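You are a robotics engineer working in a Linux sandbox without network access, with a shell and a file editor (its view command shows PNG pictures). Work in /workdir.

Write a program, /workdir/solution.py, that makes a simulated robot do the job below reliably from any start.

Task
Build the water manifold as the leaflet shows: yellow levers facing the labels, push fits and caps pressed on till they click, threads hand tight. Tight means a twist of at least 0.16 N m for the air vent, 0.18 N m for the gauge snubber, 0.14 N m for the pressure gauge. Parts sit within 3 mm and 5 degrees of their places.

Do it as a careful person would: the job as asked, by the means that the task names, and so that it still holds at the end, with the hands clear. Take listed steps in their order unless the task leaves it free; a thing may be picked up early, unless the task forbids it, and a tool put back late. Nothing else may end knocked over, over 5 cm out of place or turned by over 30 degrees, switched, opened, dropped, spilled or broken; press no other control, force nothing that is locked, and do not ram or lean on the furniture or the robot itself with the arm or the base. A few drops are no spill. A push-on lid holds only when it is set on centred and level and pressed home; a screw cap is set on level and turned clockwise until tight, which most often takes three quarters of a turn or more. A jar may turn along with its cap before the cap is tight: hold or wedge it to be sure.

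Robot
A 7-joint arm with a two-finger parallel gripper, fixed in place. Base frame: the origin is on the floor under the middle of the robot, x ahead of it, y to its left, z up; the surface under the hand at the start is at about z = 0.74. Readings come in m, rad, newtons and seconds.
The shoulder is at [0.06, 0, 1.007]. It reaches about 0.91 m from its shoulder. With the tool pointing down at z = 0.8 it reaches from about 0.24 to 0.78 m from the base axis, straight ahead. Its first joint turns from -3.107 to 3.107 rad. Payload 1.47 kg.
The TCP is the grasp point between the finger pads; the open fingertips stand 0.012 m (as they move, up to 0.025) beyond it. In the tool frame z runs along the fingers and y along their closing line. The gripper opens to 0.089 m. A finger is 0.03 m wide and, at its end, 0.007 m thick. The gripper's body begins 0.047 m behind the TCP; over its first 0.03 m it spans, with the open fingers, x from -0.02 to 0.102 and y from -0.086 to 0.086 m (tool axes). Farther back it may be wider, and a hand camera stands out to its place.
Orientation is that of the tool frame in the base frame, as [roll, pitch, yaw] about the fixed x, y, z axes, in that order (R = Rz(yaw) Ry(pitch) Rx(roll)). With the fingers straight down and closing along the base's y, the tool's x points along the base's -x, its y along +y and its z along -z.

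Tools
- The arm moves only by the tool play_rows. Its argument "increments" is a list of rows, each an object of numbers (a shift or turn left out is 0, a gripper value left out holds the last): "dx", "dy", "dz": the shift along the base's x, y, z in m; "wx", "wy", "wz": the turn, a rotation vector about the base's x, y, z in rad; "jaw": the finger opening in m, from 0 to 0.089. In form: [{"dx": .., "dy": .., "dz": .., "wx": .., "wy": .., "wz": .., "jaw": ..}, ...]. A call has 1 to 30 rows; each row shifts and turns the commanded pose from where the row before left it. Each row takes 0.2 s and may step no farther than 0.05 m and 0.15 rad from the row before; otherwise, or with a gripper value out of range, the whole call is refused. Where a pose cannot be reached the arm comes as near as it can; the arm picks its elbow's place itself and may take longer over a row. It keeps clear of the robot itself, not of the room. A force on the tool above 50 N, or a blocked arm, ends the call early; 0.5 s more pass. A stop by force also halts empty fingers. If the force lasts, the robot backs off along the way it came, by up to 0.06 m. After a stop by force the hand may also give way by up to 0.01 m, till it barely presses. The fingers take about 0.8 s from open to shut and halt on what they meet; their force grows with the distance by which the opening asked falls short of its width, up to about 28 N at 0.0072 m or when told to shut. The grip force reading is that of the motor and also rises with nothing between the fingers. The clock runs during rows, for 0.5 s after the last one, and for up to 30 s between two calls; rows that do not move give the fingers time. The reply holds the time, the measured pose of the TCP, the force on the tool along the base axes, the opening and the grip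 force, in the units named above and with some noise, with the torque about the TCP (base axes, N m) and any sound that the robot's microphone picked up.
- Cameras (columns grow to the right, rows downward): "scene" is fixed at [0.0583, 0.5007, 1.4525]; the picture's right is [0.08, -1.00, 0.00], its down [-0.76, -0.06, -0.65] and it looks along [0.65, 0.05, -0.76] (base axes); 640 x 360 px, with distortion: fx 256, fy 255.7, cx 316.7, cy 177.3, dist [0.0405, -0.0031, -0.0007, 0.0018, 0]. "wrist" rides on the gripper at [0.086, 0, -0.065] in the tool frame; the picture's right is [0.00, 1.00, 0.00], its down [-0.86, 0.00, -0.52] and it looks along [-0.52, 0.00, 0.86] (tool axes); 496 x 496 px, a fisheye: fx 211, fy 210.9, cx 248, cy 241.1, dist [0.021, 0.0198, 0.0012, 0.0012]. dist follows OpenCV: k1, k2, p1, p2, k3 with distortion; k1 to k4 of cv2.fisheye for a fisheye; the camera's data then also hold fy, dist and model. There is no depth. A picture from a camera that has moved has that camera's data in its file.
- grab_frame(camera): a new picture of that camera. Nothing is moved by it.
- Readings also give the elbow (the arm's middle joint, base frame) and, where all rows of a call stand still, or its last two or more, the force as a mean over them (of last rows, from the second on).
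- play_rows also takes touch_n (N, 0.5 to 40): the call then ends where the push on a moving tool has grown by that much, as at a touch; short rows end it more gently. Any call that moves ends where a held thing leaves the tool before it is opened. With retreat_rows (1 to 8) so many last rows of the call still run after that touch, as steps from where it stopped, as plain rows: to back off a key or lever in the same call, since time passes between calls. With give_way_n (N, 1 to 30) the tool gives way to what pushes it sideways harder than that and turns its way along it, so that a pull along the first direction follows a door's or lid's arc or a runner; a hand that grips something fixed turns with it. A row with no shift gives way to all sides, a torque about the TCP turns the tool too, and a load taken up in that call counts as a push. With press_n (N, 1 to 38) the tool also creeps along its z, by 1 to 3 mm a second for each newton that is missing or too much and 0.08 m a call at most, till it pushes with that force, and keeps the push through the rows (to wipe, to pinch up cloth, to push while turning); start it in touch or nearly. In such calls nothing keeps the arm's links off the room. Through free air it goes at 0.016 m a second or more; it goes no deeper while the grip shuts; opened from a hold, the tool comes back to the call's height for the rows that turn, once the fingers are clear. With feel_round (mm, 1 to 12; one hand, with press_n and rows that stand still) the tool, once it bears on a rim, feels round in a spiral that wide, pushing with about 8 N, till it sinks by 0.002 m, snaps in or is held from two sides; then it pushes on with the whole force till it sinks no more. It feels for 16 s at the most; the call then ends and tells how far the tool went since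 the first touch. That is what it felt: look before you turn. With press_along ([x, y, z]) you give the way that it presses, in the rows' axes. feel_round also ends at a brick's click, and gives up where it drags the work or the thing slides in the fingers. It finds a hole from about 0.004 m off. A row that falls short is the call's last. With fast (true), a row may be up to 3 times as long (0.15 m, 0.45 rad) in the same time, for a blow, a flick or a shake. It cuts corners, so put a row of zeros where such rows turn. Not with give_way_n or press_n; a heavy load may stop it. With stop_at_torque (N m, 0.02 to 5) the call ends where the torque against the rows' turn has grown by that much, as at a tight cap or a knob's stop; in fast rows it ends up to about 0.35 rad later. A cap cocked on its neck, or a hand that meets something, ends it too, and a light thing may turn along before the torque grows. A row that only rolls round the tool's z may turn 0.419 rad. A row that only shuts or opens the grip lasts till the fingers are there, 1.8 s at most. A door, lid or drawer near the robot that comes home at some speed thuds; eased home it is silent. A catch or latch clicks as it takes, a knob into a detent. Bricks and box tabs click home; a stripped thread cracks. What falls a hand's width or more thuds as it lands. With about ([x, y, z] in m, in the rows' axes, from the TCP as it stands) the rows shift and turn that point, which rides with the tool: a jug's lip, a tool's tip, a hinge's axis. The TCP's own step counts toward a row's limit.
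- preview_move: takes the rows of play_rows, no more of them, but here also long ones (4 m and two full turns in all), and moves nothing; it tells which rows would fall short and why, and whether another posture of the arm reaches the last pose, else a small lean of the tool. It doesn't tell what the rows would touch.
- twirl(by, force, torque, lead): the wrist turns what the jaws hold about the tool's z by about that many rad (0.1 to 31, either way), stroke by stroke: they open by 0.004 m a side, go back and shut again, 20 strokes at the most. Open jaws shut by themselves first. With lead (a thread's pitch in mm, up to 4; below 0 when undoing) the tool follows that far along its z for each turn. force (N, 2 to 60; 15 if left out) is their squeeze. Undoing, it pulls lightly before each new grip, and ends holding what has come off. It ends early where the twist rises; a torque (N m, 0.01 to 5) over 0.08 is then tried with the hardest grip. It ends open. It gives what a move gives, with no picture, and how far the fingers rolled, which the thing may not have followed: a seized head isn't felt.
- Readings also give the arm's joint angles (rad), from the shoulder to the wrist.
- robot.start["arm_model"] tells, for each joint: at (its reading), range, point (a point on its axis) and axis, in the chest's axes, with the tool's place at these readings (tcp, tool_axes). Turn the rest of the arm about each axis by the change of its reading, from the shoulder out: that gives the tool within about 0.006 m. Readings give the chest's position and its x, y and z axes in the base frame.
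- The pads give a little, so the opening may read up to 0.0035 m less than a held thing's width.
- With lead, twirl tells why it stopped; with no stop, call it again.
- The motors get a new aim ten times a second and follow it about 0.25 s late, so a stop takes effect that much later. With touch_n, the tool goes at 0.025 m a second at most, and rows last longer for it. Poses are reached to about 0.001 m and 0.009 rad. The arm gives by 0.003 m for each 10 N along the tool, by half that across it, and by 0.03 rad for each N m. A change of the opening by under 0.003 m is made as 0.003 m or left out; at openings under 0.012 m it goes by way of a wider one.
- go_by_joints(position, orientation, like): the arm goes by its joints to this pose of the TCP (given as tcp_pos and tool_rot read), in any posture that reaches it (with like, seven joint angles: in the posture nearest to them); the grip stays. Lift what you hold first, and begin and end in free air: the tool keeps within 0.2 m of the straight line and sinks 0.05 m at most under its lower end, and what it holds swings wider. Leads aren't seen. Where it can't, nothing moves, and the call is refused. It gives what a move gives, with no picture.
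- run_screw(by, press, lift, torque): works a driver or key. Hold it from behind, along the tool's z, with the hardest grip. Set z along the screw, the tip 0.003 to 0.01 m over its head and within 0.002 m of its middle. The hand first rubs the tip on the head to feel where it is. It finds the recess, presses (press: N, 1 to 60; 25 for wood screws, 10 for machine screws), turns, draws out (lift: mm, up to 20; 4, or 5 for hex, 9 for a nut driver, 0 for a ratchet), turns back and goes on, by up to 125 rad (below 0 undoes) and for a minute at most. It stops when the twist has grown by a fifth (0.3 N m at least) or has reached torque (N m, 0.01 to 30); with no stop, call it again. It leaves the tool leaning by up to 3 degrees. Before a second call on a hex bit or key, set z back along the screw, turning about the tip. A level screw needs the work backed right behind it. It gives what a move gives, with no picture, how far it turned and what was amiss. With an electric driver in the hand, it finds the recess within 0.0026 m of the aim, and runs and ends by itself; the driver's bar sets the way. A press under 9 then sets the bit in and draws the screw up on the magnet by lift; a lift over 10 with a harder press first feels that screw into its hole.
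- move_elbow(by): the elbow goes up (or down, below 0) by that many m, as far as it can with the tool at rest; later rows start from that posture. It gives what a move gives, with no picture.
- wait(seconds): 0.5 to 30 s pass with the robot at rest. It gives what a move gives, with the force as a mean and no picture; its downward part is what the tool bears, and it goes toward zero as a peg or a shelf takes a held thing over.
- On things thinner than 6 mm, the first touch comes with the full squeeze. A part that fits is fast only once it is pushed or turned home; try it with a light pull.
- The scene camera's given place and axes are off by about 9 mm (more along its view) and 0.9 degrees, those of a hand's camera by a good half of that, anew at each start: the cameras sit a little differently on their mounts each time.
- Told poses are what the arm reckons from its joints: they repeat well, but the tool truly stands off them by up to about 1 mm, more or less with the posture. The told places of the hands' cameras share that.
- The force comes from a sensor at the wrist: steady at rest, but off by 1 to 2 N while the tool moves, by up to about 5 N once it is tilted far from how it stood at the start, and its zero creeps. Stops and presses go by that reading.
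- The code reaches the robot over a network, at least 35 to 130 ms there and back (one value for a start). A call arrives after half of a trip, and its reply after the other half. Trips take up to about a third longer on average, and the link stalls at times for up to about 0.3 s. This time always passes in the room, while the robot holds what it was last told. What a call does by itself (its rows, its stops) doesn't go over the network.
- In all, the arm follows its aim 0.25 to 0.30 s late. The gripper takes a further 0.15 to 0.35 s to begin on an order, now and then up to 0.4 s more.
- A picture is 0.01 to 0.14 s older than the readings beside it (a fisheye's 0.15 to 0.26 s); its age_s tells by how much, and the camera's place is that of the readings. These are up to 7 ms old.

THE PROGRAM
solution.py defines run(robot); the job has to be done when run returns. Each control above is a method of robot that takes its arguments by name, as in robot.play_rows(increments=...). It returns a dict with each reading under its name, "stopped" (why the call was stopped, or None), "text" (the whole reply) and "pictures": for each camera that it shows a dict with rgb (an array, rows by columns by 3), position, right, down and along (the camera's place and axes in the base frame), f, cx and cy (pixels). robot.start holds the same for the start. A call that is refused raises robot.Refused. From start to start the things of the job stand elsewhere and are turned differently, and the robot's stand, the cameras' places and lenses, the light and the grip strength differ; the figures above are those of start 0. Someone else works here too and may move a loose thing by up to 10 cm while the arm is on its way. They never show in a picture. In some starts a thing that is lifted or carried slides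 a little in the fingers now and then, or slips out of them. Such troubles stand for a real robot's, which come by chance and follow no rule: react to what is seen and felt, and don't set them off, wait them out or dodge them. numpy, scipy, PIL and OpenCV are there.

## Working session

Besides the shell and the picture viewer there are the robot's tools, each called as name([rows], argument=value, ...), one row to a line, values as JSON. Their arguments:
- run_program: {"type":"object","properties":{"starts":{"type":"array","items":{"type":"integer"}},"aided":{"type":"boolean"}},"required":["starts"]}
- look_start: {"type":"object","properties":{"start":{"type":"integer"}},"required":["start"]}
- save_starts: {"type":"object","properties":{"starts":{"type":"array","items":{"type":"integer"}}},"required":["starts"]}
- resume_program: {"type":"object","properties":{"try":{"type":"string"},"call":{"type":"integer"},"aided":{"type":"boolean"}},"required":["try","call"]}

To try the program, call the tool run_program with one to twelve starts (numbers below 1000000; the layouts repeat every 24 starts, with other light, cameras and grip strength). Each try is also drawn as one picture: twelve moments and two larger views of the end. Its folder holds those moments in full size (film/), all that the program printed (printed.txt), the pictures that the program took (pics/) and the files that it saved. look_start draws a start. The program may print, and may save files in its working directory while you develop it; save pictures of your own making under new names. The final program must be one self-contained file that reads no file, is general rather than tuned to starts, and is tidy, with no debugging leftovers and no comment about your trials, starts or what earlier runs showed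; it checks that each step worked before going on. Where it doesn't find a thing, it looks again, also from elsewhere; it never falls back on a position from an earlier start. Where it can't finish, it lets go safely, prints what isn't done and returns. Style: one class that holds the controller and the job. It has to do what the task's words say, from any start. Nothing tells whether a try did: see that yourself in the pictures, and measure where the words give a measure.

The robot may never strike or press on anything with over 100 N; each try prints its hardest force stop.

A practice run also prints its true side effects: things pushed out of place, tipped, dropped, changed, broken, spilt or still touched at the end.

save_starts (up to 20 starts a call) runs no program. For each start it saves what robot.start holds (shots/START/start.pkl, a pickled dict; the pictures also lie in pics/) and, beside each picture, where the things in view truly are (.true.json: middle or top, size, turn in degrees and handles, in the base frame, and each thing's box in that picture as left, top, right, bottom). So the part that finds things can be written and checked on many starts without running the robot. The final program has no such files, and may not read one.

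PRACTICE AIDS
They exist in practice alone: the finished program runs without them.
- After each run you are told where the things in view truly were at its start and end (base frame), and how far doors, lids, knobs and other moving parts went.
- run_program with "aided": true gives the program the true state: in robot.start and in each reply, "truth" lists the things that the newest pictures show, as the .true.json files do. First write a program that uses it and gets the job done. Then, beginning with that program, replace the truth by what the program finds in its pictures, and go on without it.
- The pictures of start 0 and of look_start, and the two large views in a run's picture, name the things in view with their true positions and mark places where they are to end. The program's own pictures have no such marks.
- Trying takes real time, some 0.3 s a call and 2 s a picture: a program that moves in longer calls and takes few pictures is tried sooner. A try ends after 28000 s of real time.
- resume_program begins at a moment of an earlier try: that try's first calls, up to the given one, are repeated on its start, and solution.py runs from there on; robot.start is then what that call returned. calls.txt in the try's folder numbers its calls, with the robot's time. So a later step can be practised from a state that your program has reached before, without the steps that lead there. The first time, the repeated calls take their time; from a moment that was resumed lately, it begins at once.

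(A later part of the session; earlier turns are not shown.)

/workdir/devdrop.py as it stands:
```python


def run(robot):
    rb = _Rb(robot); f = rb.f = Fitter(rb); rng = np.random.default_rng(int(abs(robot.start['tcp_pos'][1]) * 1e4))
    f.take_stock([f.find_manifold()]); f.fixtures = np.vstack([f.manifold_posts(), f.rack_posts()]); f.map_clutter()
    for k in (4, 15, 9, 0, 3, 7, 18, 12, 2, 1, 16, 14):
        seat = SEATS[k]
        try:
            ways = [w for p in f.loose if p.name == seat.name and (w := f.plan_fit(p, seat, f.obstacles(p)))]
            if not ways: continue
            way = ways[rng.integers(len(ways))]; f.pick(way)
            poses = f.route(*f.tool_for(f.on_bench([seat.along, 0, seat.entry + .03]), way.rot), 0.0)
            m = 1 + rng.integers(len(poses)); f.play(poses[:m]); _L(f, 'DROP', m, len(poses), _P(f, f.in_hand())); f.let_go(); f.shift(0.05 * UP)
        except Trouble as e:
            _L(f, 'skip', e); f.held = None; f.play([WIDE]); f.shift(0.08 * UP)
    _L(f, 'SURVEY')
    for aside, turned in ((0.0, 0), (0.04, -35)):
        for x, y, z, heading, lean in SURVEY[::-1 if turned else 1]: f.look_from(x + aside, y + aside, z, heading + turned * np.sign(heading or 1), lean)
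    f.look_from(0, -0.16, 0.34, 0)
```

```bash
cd /workdir; wc -l src/*.py devlog.py devdrop.py; cat src/a_head.py src/b_geom.py src/d_class.py
```

```text
   171 src/a_head.py
    88 src/b_geom.py
   161 src/c_shapes.py
    75 src/c_tool.py
    21 src/d_class.py
   199 src/e_move.py
   188 src/f_see.py
   160 src/g_parts.py
   148 src/g_stray.py
   145 src/h_plan.py
    87 src/h_stray.py
   335 src/i_job.py
    67 devlog.py
    19 devdrop.py
  1864 total
"""Builds the water manifold of the leaflet with a seven-joint arm and a wrist camera."""

import contextlib
import functools
import itertools
from types import SimpleNamespace as Record

import cv2
import numpy as np
from scipy.optimize import least_squares
from scipy.spatial.transform import Rotation

MM = 0.001
DEG = np.pi / 180
UP = np.array([0.0, 0.0, 1.0])
BENCH_HEIGHT = 0.74
WIDE = 0.089
CAMERA = np.array([0.086, 0.0, -0.065])

# The manifold's frame: x from the hot end to the cold end, y away from the labels, z up from the bench.
BENCH = (-0.40, 0.40, -0.38, 0.26)
CELL = 3 * MM
LEVEL = 6 * MM
LEAFLET_LEAN = 30 * DEG
PLATE = (0.2, 0.038)
HOT_PORT, COLD_PORT = -0.165, 0.165
STUBS = -0.103 + 0.05 * np.arange(5)
CLAMPS = ((-0.135, (0.8, 0.3)), (-0.076, (0.8, 0.3)), (0.0205, (-0.6, 0.8)), (0.128, (-0.6, 0.8)))

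# Round shapes are stacks of drums: radius, lower and upper height. Boxes are two opposite corners.
STUB = MM * np.array([(10.2, 50, 57.5), (7.9, 57.5, 76.5)])
PORT = MM * np.array([(11.4, 50, 58), (7.9, 58, 68.5)])
LEVER = MM * np.array([(-5.5, -22.5, 23), (5.5, -18.5, 58)])
BAR = MM * np.array([(-124, -16, 0), (124, 16, 14)])
BAR_HOLES = 0.05 * np.arange(-2, 3)
LABEL = MM * np.array([(x, -16, z) for x in range(-18, 19, 4) for z in (2, 5, 8, 11, 13)])

# Tints are log brightness, red against green and blue against green, each compared with the bench's wood.
BRASS, STEEL, WHITE = (-0.2, 0.01, -0.23), (0.0, -0.09, 0.16), (0.65, -0.17, 0.27)
GREY, BORE, HOLE = (-0.4, -0.17, 0.29), (-1.3, 0.12, -0.18), (-0.8, -0.1, 0.15)
RED, BLUE = (-0.7, 0.8, 0.03), (-0.6, -0.37, 0.72)
ORANGE, YELLOW = (0.0, 0.46, -0.38), (-0.1, 0.02, -0.8)
BLACK, PEARL, RUST = (-0.9, -0.1, 0.22), (0.2, -0.09, 0.18), (-0.3, 0.46, -0.3)
TINT_SPREAD = np.array([0.65, 0.16, 0.2], np.float32)
SURE = 0.08


# The hand's leans in degrees, each with what it costs when ways to do a step are compared.
LEANS = ((25, 0.0), (12, 1.5), (0, 2.5), (38, 3.0))


def make_grip(width, height, lean, cost, ahead=0, centre=(0, 0), flat=False):
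    """A way to hold a part, from millimetres and degrees.

    height is where the fingers end above its foot; ahead is how far it sits toward the pads' front edge;
    centre is the middle of the grip in its own frame; a flat grip closes along the part's y only.
    """
    return Record(width=MM * width, least=MM * width, height=MM * height, lean=DEG * lean, cost=cost, ahead=MM * ahead,
                  centre=MM * np.array([*centre, 0]), flat=flat, pinch=False)


def round_grips(width, *heights):
    return [make_grip(width, height, lean, cost + 1.2 * k + ahead / 2, ahead)
            for k, height in enumerate(heights) for lean, cost in LEANS
            for ahead in (0, 8) if not ahead or (k == 0 and lean < 20)]


def make_kind(count, drums, rim, tints, grips, foot=0):
    """A kind of part, from millimetres.

    rim is the radius and height of its plainest circle; tints are the rings seen from above, by inner radius,
    outer radius, height and tint; foot is its height in its rack.
    """
    drums = MM * np.array(drums, float).reshape(-1, 3)
    return Record(count=count, drums=drums, rim=MM * np.array(rim), foot=MM * foot,
                  width=grips[0].width, height=max(drums[:, 2], default=BAR[1, 2]),
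                  tints=[(MM * inner, MM * outer, MM * level, tint) for inner, outer, level, tint in tints],
                  grips=sorted(grips, key=lambda grip: grip.cost))


RISER = [(7.9, 0, 72.5), (8.8, 72.5, 79.5), (7.9, 79.5, 85), (7.3, 85, 100), (5.5, 100, 102)]
OVER_LEVER = [make_grip(36, 34, lean, cost + 12, centre=(0, -4.5), flat=True) for lean, cost in LEANS]
UNDER_RISER = [make_grip(27, 34, 45, 8, ahead=8), make_grip(27, 30, 52, 9, ahead=8)]
ALONG_BAR = [make_grip(32, 3, 0, abs(x) / 30, centre=(x, 0), flat=True) for x in (0, 35, -35, 70, -70, 90, -90, 105, -105)]
KINDS = {
    "gauge snubber": make_kind(1, [(14.4, 0, 24), (7.8, 24, 35.5)], (14.3, 25),
                               [(10, 13, 25, STEEL), (0, 6, 36.4, BRASS)], round_grips(28.6, 4, 11)),
    "pressure gauge": make_kind(1, [(12, 0, 19), (24.5, 19, 33), (23.3, 33, 36)], (24, 38),
                                [(4, 19, 38, WHITE)], round_grips(50, 12, 22)),
    "air vent": make_kind(1, [(12, 0, 18), (18.5, 18, 51.5), (4.5, 51.5, 62.5)], (18.5, 52),
                          [(7, 16, 52, BRASS)], round_grips(37, 25, 35)),
    "vent cap": make_kind(1, [(8.5, 0, 12.5)], (8.3, 13), [(0, 6, 13, ORANGE)], round_grips(16.6, 3)),
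    "valve": make_kind(5, [(13.4, 0, 58.7)], (8, 59),
                       [(9.5, 12.5, 60, WHITE), (0, 6, 60, BORE)], round_grips(27, 34, 43) + OVER_LEVER + UNDER_RISER),
    "red riser": make_kind(2, RISER, (7.5, 102),
                           [(0, 5, 102, BRASS), (0, 4, 44, RED)], round_grips(17, 50, 68), 8),
    "blue riser": make_kind(3, RISER, (7.5, 102),
                            [(0, 5, 102, BRASS), (0, 4, 44, BLUE)], round_grips(17, 50, 68), 8),
    "label bar": make_kind(1, [], (10, 14), [(11.5, 13.5, 14, WHITE), (0, 7, 14, HOLE)], ALONG_BAR),
    "test cap": make_kind(5, [(12.2, 0, 19)], (12.5, 21), [(0, 10, 21, GREY)], round_grips(25, 4, 9)),
}

# The bands of the round parts' skins, from the foot up: radius and height at either edge in millimetres, and tint.
RISER_TIP = [(8.8, 73.5, 8.8, 78.5, BLACK), (7.3, 87, 7.3, 99, BRASS), (4, 102, 0, 102, BRASS)]
SKINS = {
    "gauge snubber": [(0, 0, 5, 0, BORE), (14.4, 2, 14.4, 22, STEEL), (13, 24, 10, 24, STEEL),
                      (7.8, 27, 7.8, 34, BRASS), (6, 36, 0, 36, BRASS)],
    "pressure gauge": [(0, 0, 5, 0, BORE), (9, 0, 11, 0, BRASS), (12, 2, 12, 16, BRASS), (15, 19, 23, 19, BLACK),
                       (24.5, 21, 24.5, 31, BLACK), (19, 38, 4, 38, WHITE)],
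    "air vent": [(0, 0, 5, 0, BORE), (12, 2, 12, 15, BRASS), (18.5, 20, 18.5, 50, BRASS), (16, 52, 7, 52, BRASS)],
    "vent cap": [(6, 0, 7.5, 0, RUST), (8.5, 2, 8.5, 11, RUST), (6, 13, 0, 13, ORANGE)],
    "valve": [(0, 0, 6, 0, BORE), (9.5, 0, 12, 0, BLACK), (13.2, 0.5, 13.2, 1.5, BLACK), (13.2, 6, 13.2, 52, BRASS),
              (13.4, 57, 13.4, 58.5, PEARL), (12.5, 60, 9.5, 60, WHITE), (6, 60, 0, 60, BORE)],
    "red riser": [(0, 0, 4, 0, BORE), (7.9, 3, 7.9, 35, RED), (7.9, 38, 7.9, 70, RED), *RISER_TIP],
    "blue riser": [(0, 0, 4, 0, BORE), (7.9, 3, 7.9, 35, BLUE), (7.9, 38, 7.9, 70, BLUE), *RISER_TIP],
    "test cap": [(9, 0, 11, 0, BLACK), (12.2, 2, 12.2, 18, BLACK), (10, 21, 0, 21, GREY)],
}

# How a round part may come to rest, sort by sort: its tilt in degrees and its height over the bench in millimetres.
REST_POSES = [[(0, 0)], [(180, 0)], [(90, 0)], [(0, 13), (180, 13), (90, 13), (0, 31), (180, 31), (90, 31)],
              [(tilt, 0) for tilt in (25, 45, 60, 75, 105, 120, 135, 155)]]


def make_seat(name, along, entry, home, twist=0.0):
    """Where a part goes: the heights of its foot on entering and when home, and the twist that a thread needs."""
    return Record(name=name, along=along, entry=MM * entry, home=MM * home, twist=twist)


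# The leaflet's steps, in order.
SEATS = [
    make_seat("gauge snubber", COLD_PORT, 68.5, 58, 0.18),
    make_seat("pressure gauge", COLD_PORT, 94.5, 84, 0.14),
    make_seat("air vent", HOT_PORT, 68.5, 59, 0.16),
    make_seat("vent cap", HOT_PORT, 122, 113),
    *(make_seat("valve", along, 76.5, 58) for along in STUBS),
    *(make_seat("red riser", along, 118, 98) for along in STUBS[:2]),
    *(make_seat("blue riser", along, 118, 98) for along in STUBS[2:]),
    make_seat("label bar", STUBS[2], 200, 118),
    *(make_seat("test cap", along, 200, 184.5) for along in STUBS),
]

# The survey's views: the camera's place in the manifold's frame, and the hand's heading and lean in degrees.
SURVEY = [(-0.25, 0.05, 0.27, 30, 34), (-0.13, 0.04, 0.25, -25, 26), (-0.03, 0.0, 0.24, 30, 15),
          (0.09, 0.03, 0.25, -30, 38), (0.21, 0.02, 0.26, 0, 26), (0.27, -0.12, 0.26, -50, 15),
          (0.24, -0.26, 0.25, -60, 32), (0.12, -0.15, 0.25, 0, 8), (0.09, -0.26, 0.25, 60, 30),
          (0.0, -0.12, 0.25, 45, 10), (-0.05, -0.26, 0.25, -60, 32), (-0.13, -0.09, 0.26, -20, 8),
          (-0.17, -0.26, 0.26, 45, 20), (-0.29, -0.22, 0.26, 45, 32), (-0.26, -0.07, 0.26, 0, 10)]

HEADINGS = np.arange(0, 360, 7.5) * DEG
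SLACK = 10 * MM
TIGHT = 2.0
PUSH = 33.0
SPARE_TWIST = 0.18
THREAD_LEAD = 1.6 * MM
MOST_TURNS = 5.5
ATTEMPTS = 5
RACK_TOP = 31 * MM

# For a part in any pose: the hand's leans, the places of its middle in the tool frame, and the most that a way may cost.
PINCH_LEANS = DEG * np.array([-37, -30, -23, -12, 0, 12, 25, 38, 53, 60, 67])
PINCH_PLACES = MM * np.array([(x, 0, z) for x in range(-50, 51, 2) for z in range(-20, 61, 2)])
MOST_COST = 30

# A part has entered once it is this far below the rim. The spots that it tries, ahead and aside, the likeliest first.
BITE = 3.2 * MM
PROBES = sorted(((1.7 * MM * (ahead + aside % 2 / 2), 1.5 * MM * aside) for ahead in range(-5, 6) for aside in range(-2, 3)),
                key=lambda spot: np.hypot(spot[0], 1.8 * spot[1]))[:25]


class Trouble(Exception):
    """A step can't be done as planned."""


def turn(angle):
    """The rotation about the vertical."""
    c, s = np.cos(angle), np.sin(angle)
    return np.array([[c, -s, 0.0], [s, c, 0.0], [0.0, 0.0, 1.0]])


def rotation(vector):
    return Rotation.from_rotvec(vector).as_matrix()


def rotation_vector(matrix):
    return Rotation.from_matrix(matrix).as_rotvec()


def heading_of(matrix):
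    """The direction of a frame's x axis, seen from above."""
    return np.arctan2(matrix[1, 0], matrix[0, 0])


def wrap(angle):
    return (angle + np.pi) % (2 * np.pi) - np.pi


def unit(vectors):
    return vectors / (np.linalg.norm(vectors, axis=-1, keepdims=True) + 1e-12)


def project(view, points):
    """The pixels at which a view shows points of the base frame."""
    x, y, z = np.moveaxis((points - view.eye) @ view.axes.T, -1, 0)
    lens, k = view.lens, view.lens["dist"]
    if lens["model"] == "fisheye":
        r = np.hypot(x, y) + 1e-9
        t = np.arctan2(r, z)
        scale = t * np.polyval([k[3], k[2], k[1], k[0], 1.0], t * t) / r
    else:
        z = np.maximum(z, 0.3 * np.hypot(x, y) + 1e-6)
        scale = np.polyval([k[4], k[1], k[0], 1.0], (x * x + y * y) / z**2) / z
    return np.stack([x * scale * lens["f"] + lens["cx"], y * scale * lens["fy"] + lens["cy"]], -1)


def fisheye_rays(lens, pixels):
    """The directions of pixels in the axes of a fisheye camera."""
    xy = (pixels - [lens["cx"], lens["cy"]]) / [lens["f"], lens["fy"]]
    angles = np.linspace(0.0, 1.5, 600)
    radii = angles * np.polyval([*lens["dist"][3::-1], 1.0], angles**2)
    t = np.interp(np.linalg.norm(xy, axis=-1), radii, angles)[..., None]
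    return np.concatenate([unit(xy) * np.sin(t), np.cos(t)], -1)


def sample(image, pixels):
    """The values of an image at pixels given as rows by columns by 2; zero outside it."""
    return cv2.remap(image, pixels.astype(np.float32), None, cv2.INTER_LINEAR)


def blur(image, sigma):
    return cv2.GaussianBlur(image, (0, 0), sigma)


def tones(rgb):
    """Log brightness, red against green and blue against green."""
    r, g, b = np.moveaxis(np.log(rgb.astype(np.float32) + 10), -1, 0)
    return np.stack([(r + g + b) / 3, r - g, b - g], -1)


def resemblance(tints, tint):
    """How like a tint some tints are, from 0 to 1, allowing for shade."""
    misfit = (tints - np.float32(tint)) / TINT_SPREAD
    misfit[..., 0] = np.maximum(misfit[..., 0], misfit[..., 0] / -1.6)
    return 1 / (1 + (misfit**2).sum(-1))


def median_where(values, valid):
    """The median over the first axis of the valid values."""
    ordered = np.sort(np.where(valid[..., None], values, np.float32(9)), 0)
    count = valid.sum(0)[None, ..., None]
    return sum(np.take_along_axis(ordered, np.maximum(count - k, 0) // 2, 0)[0] for k in (0, 1)) / 2


def edge_tensor(rgb):
    """Per pixel, the products of the x and y slopes of brightness and colour."""
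    r, g, b = np.moveaxis(blur(rgb.astype(np.float32), 0.7), -1, 0)
    grey = (r + g + b) / 3
    dy, dx = np.gradient(np.dstack([grey, 1.5 * (r - g), 1.5 * (b - g)]), axis=(0, 1))
    tensor = np.dstack([(dx * dx).sum(2), 2 * (dx * dy).sum(2), (dy * dy).sum(2)])
    return tensor / (blur(grey, 5)[..., None] + 15) ** 2


class Fitter:
    """The controller and the job."""

    def __init__(self, robot):
        self.robot, self.reply = robot, robot.start
        self.pos, self.rot = self.measured()
        self.jaw, self.tare, self.clicked, self.fast = WIDE, np.zeros(3), False, False
        model, chest = robot.start["arm_model"], np.array(robot.start["chest position"])
        self.arm = Record(at=np.array(model["at"]), points=chest + model["point"], axes=unit(np.array(model["axis"])),
                          tcp=chest + model["tcp"], rot=np.transpose(model["tool_axes"]),
                          limits=np.array(model["range"]) + [0.1, -0.1])
        self.arm.limits[3] = 0.68, 3.02
        self.shoulder = self.arm.points[1]
        self.mount = np.zeros(6)
        self.origin, self.yaw = np.array([0.0, 0.0, BENCH_HEIGHT]), 0.0
        self.wood, self.chart = 0.0, None
        self.fixtures = np.array([[0.0, 0.0, 2.0, BENCH_HEIGHT + 0.11]])
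        self.clutter = np.zeros((0, 4))
        self.loose, self.fitted, self.held = [], [], None
```

```bash
cd /workdir; cat src/c_shapes.py src/c_tool.py
```

```text
def drum_outline(drums, eye, step=1.5 * MM):
    """Points and tangents of the edges that a stack of coaxial drums shows to an eye."""
    toward = np.arctan2(eye[1], eye[0])
    points, tangents = [], []
    for radius, low, high in drums:
        angles = toward + np.linspace(0, 2 * np.pi, int(2 * np.pi * radius / step), endpoint=False)
        ring = np.c_[np.cos(angles), np.sin(angles), 0 * angles]
        for height in (low, high):
            points.append(radius * ring + height * UP)
            tangents.append(np.cross(UP, ring))
        heights = np.arange(low + step / 2, high, step)[:, None]
        for side in (-1, 1):
            angle = toward + side * np.arccos(min(1.0, radius / (np.hypot(*eye[:2]) + 1e-9)))
            points.append(radius * turn(angle)[:, 0] + heights * UP)
            tangents.append(np.ones_like(heights) * UP)
    points, tangents = np.vstack(points), np.vstack(tangents)
    seen = ~hidden_by_drums(points, eye, drums)
    return points[seen], tangents[seen]


def box_outline(corners, eye, step=1.5 * MM):
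    """Points and tangents of the edges that a box shows to an eye."""
    points, tangents = [], []
    for axis, sides in itertools.product(range(3), itertools.product((0, 1), repeat=2)):
        others = np.delete(np.arange(3), axis)
        if any((eye[k] > corners[side, k]) == side for k, side in zip(others, sides)):
            for value in np.arange(corners[0, axis] + step / 2, corners[1, axis], step):
                points.append(np.insert(corners[sides, others], axis, value))
                tangents.append(np.eye(3)[axis])
    return np.array(points), np.array(tangents)


def circle(radius, height, along=0.0, count=32):
    """Points and tangents of a level circle."""
    angles = np.linspace(0, 2 * np.pi, count, endpoint=False)
    ring = np.c_[np.cos(angles), np.sin(angles), 0 * angles]
    return radius * ring + [along, 0, height], np.cross(UP, ring)


def part_outline(part, view, lever=False):
    """The view with the points and tangents of the edges that a part, or a valve's lever, shows in it."""
    kind, eye = KINDS[part.name], (view.eye - part.pos) @ part.rot
    if lever:
        points, tangents = box_outline(LEVER, eye, 0.7 * MM)
        seen = ~hidden_by_drums(points, eye, kind.drums)
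        pieces = [(points[seen], tangents[seen])]
    elif part.name == "label bar":
        pieces = [box_outline(BAR, eye, 4 * MM)] + [circle(*kind.rim, along) for along in BAR_HOLES]
    else:
        pieces = [drum_outline(kind.drums, eye)] + [circle(*kind.rim)] * (part.name == "valve")
    points, tangents = map(np.vstack, zip(*pieces))
    return view, part.pos + points @ part.rot.T, tangents @ part.rot.T


def skin_seen(part, eye):
    """Per band of a round part's skin, the points that an eye sees and the band's tint."""
    eye, ring = (eye - part.pos) @ part.rot, circle(1.0, 0.0, count=16)[0]
    for *edges, tint in SKINS[part.name]:
        start, end = MM * np.reshape(edges, (2, 2))
        radii, heights = np.linspace(start, end, 2 + int(np.linalg.norm(end - start) / (6 * MM))).T[..., None, None]
        points, (outward, upward) = radii * ring + heights * UP, unit(end - start)
        points = points[((upward * ring - outward * UP) * unit(eye - points)).sum(2) > 0.35]
        yield part.pos + points[~hidden_by_drums(points, eye, KINDS[part.name].drums)] @ part.rot.T, tint


def middle_of(part):
    return part.pos + part.rot[:, 2] * KINDS[part.name].height / 2


def lowest(part):
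    return part.pos[2] + (part_points(part.name, False) @ part.rot[2]).min()


def resting(name, place, rot):
    """A part turned to rot, with its middle over a place and its lowest point level with that."""
    part = Record(name=name, pos=place - rot[:, 2] * KINDS[name].height / 2, rot=rot)
    part.pos[2] += place[2] - lowest(part)
    return part


def flipped(part):
    """A round part turned end for end in its place."""
    return Record(name=part.name, pos=2 * middle_of(part) - part.pos, rot=part.rot * [1, -1, -1])


def hidden_by_drums(points, eye, drums):
    sight = points[:, None] + unit(eye - points)[:, None] * np.geomspace(0.8 * MM, 0.08, 16)[:, None]
    radius, height = np.hypot(sight[..., :1], sight[..., 1:2]), sight[..., 2:]
    return ((radius < drums[:, 0] - 0.2 * MM) & (height > drums[:, 1] - 1e-5) & (height < drums[:, 2])).any((1, 2))


def fit_outline(sights, moves, levels=3):
    """Search the mix of small moves that best lays an outline on the edges in some views.

    sights holds (view, points, tangents); moves(points) gives the points' greatest shift by each move.
    Returns the share of each move, and by how much the edges there run along the outline rather than across.
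    """
    def strength(trials, turned=False):
        total = 0.0
        for view, pixels, slopes, (x, y) in prepared:
            weights = np.float32([x * x, x * y, y * y] if turned else [y * y, -x * y, x * x])
            tensor = sample(view.edges, pixels + np.tensordot(trials, slopes, 1))
            slope = np.sqrt(np.maximum(np.einsum("tpk,kp->tp", tensor, weights), 0))
            total = total + (slope / (slope + 0.15)).sum(1)
        return total / sum(len(pixels) for _, pixels, _, _ in prepared)

    prepared, span, best = [], 1.0, np.zeros(len(moves(np.zeros((1, 3)))))
    for view, points, tangents in sights:
        pixels = project(view, points)
        clear = sample(view.mask, pixels[None])[0] > 0.99 if len(points) else []
        if np.any(clear):
            points, tangents, pixels = points[clear], tangents[clear], pixels[clear]
            slopes = [(project(view, points + 0.1 * move) - pixels) / 0.1 for move in moves(points)]
            prepared.append((view, pixels, np.array(slopes), unit(project(view, points + 1e-5 * tangents) - pixels).T))
    if not prepared:
        return best, 0.0
    count = {1: 25, 2: 17, 3: 11}.get(len(best), 7)
    for _ in range(levels):
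        trials = best + span * np.array(list(itertools.product(np.linspace(-1, 1, count), repeat=len(best))))
        best, span = trials[strength(trials).argmax()], span * 2.5 / (count - 1)
    return best, float((strength(best[None]) - strength(best[None], turned=True))[0])


def peak_offset(surface):
    """Where a correlation surface peaks, from its middle; None if it has no clear peak."""
    _, top, _, (x, y) = cv2.minMaxLoc(surface)
    if top < 0.8 or min(x, y) == 0 or max(x, y) == len(surface) - 1:
        return None
    w = surface[y - 1:y + 2, x - 1:x + 2]
    mixed = (w[2, 2] + w[0, 0] - w[0, 2] - w[2, 0]) / 4
    bend = -np.array([[w[1, 2] + w[1, 0] - 2 * top, mixed], [mixed, w[2, 1] + w[0, 1] - 2 * top]])
    if np.linalg.eigvalsh(bend)[0] < 0.02:
        return None
    return np.linalg.solve(bend, [(w[1, 2] - w[1, 0]) / 2, (w[2, 1] - w[0, 1]) / 2]) + [x, y] - len(surface) // 2


def posts_of(part):
    """A part as an obstacle: upright posts, each by x, y, radius and the height of its top."""
    kind, slope = KINDS[part.name], np.hypot(*part.rot[:2, 2])
    if part.name == "label bar":
        posts = [(x, y, BAR[1, 2], 9 * MM) for x in np.linspace(-0.117, 0.117, 25) for y in (-8 * MM, 8 * MM)]
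    else:
        posts = []
        for radius, low, high in kind.drums:
            inset = min(0.6 * radius * slope, (high - low) / 2)
            heights = np.linspace(low + inset, high - inset, 2 + int(slope * (high - low) / radius * 2))
            posts += [(0, 0, height, radius) for height in (heights if part.rot[2, 2] < 0.99 else [high])]
    if part.name == "valve":
        heights = np.linspace(LEVER[1, 2], LEVER[0, 2], 1 + int(8 * slope))
        posts += [(x, -20.5 * MM, height, 2.5 * MM) for height in heights for x in (-3.5 * MM, 0, 3.5 * MM)]
    posts = np.array(posts)
    x, y, top = (part.pos + posts[:, :3] @ part.rot.T).T
    return np.c_[x, y, posts[:, 3], top + slope * posts[:, 3]]


def gap_between(first, second):
    """The least level distance between two sets of posts."""
    distances = np.linalg.norm(first[:, None, :2] - second[:, :2], axis=2)
    return (distances - first[:, 2:3] - second[:, 2]).min()


def hand(heading, lean):
    """The tool's rotation: the camera's side faces the heading, and the fingers lean that way."""
    return rotation(np.multiply.outer(heading, UP)) @ rotation([0, -lean, 0]) @ np.diag([1.0, -1.0, -1.0])


def hand_heading(rot):
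    return np.arctan2(rot[..., 0, 1], -rot[..., 1, 1])


def fingertip(gap):
    """How far the fingers reach beyond the TCP."""
    return MM * np.interp(gap / MM, [0, 25, 40, 60, 89], [24.5, 25.4, 24.3, 21.2, 12.3])


@functools.cache
def hand_points(narrow, wide):
    """Points on the hand's underside and flanks, in the tool frame, as the fingers move between two gaps."""
    inner, outer, tip = narrow / 2 / MM, wide / 2 / MM, fingertip(narrow) / MM
    links = 50 + 0.8 * outer
    boxes = [(-15, 15, inner, outer + 7, tip - 18, tip, 5), (-15, 15, inner, outer + 13, -15, tip - 18, 6),
             (-15, 15, outer + 13, outer + 22, -25, -15, 8), (-12, 12, outer + 22, (outer + 22 + links) / 2, -45, -34, 9),
             (-10, 10, 50, links, -75, -45, 10), (-20, 28, 0, 50, -80, -46, 12), (-31, 35, 0, 50, -130, -80, 16),
             (-53, -31, 0, 16, -115, -80, 12), (35, 68, 0, 7, -115, -85, 12), (68, 108, 0, 18, -95, -55, 12),
             (-42, 42, 0, 42, -260, -130, 21)]
    points = []
    for *limits, step in boxes:
        x, y, z = np.meshgrid(*(np.linspace(low, high, int(np.ceil((high - low) / step)) + 1)
                                for low, high in zip(limits[::2], limits[1::2])))
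        shell = (z == z.max()) | (x == x.min()) | (x == x.max())
        points += [np.c_[x[shell], side * y[shell], z[shell]] for side in (-1, 1)]
    return MM * np.vstack(points)


@functools.cache
def part_points(name, lever=True):
    """Points round a part's edges, in its own frame."""
    if name == "label bar":
        return np.array([(x, y, 0) for x in np.linspace(*BAR[:, 0], 21) for y in BAR[:, 1]])
    points = [circle(radius, height, count=16)[0] for radius, low, high in KINDS[name].drums
              for height in np.linspace(low, high, 2 + int((high - low) / 0.02))]
    return np.vstack(points + [list(itertools.product(*LEVER.T))] * (lever and name == "valve"))


def clearance(points, posts, enough=0.02):
    """For each set of points, how near it gets to the posts on coming straight down."""
    room = np.full(len(points), enough)
    posts = posts[((posts[:, :2] + posts[:, 2:3] + enough > points[..., :2].min((0, 1)))
                   & (posts[:, :2] - posts[:, 2:3] - enough < points[..., :2].max((0, 1)))).all(1)]
    x, y, z = np.float32(np.moveaxis(points[:, np.argsort(points[..., 2].min(0))], -1, 0))
    for post_x, post_y, radius, top in np.float32(posts):
        n = np.searchsorted(z.min(0), top + enough)
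        aside = np.sqrt((x[:, :n] - post_x) ** 2 + (y[:, :n] - post_y) ** 2) - radius
        room = np.minimum(room, np.maximum(aside, z[:, :n] - top).min(1, initial=enough))
    return room


def room_cost(room):
    """What it costs to work with so many millimetres of room."""
    return np.where(room < TIGHT, np.inf, 20 / np.clip(room, TIGHT, 10) - 2)


def lift_needed(points, posts, margin=0.018):
    """How far some points have to rise to pass over the posts."""
    near = np.linalg.norm(points[:, None, :2] - posts[:, :2], axis=2) < posts[:, 2] + margin
    return (posts[:, 3] + margin - points[:, 2:])[near].max(initial=-1.0)


def tcp_at(part, grip, rot):
    """Where the TCP is when the hand, turned to rot, has a grip on a part."""
    tip = fingertip(grip.width)
    back = (tip - 12 * MM) * np.sin(grip.lean) + grip.ahead
    height = grip.height + tip * np.cos(grip.lean) + 14.5 * MM * np.sin(grip.lean)
    return part.pos + part.rot @ grip.centre + rot @ (np.array([-back, 0, height]) @ hand(0.0, grip.lean))
```

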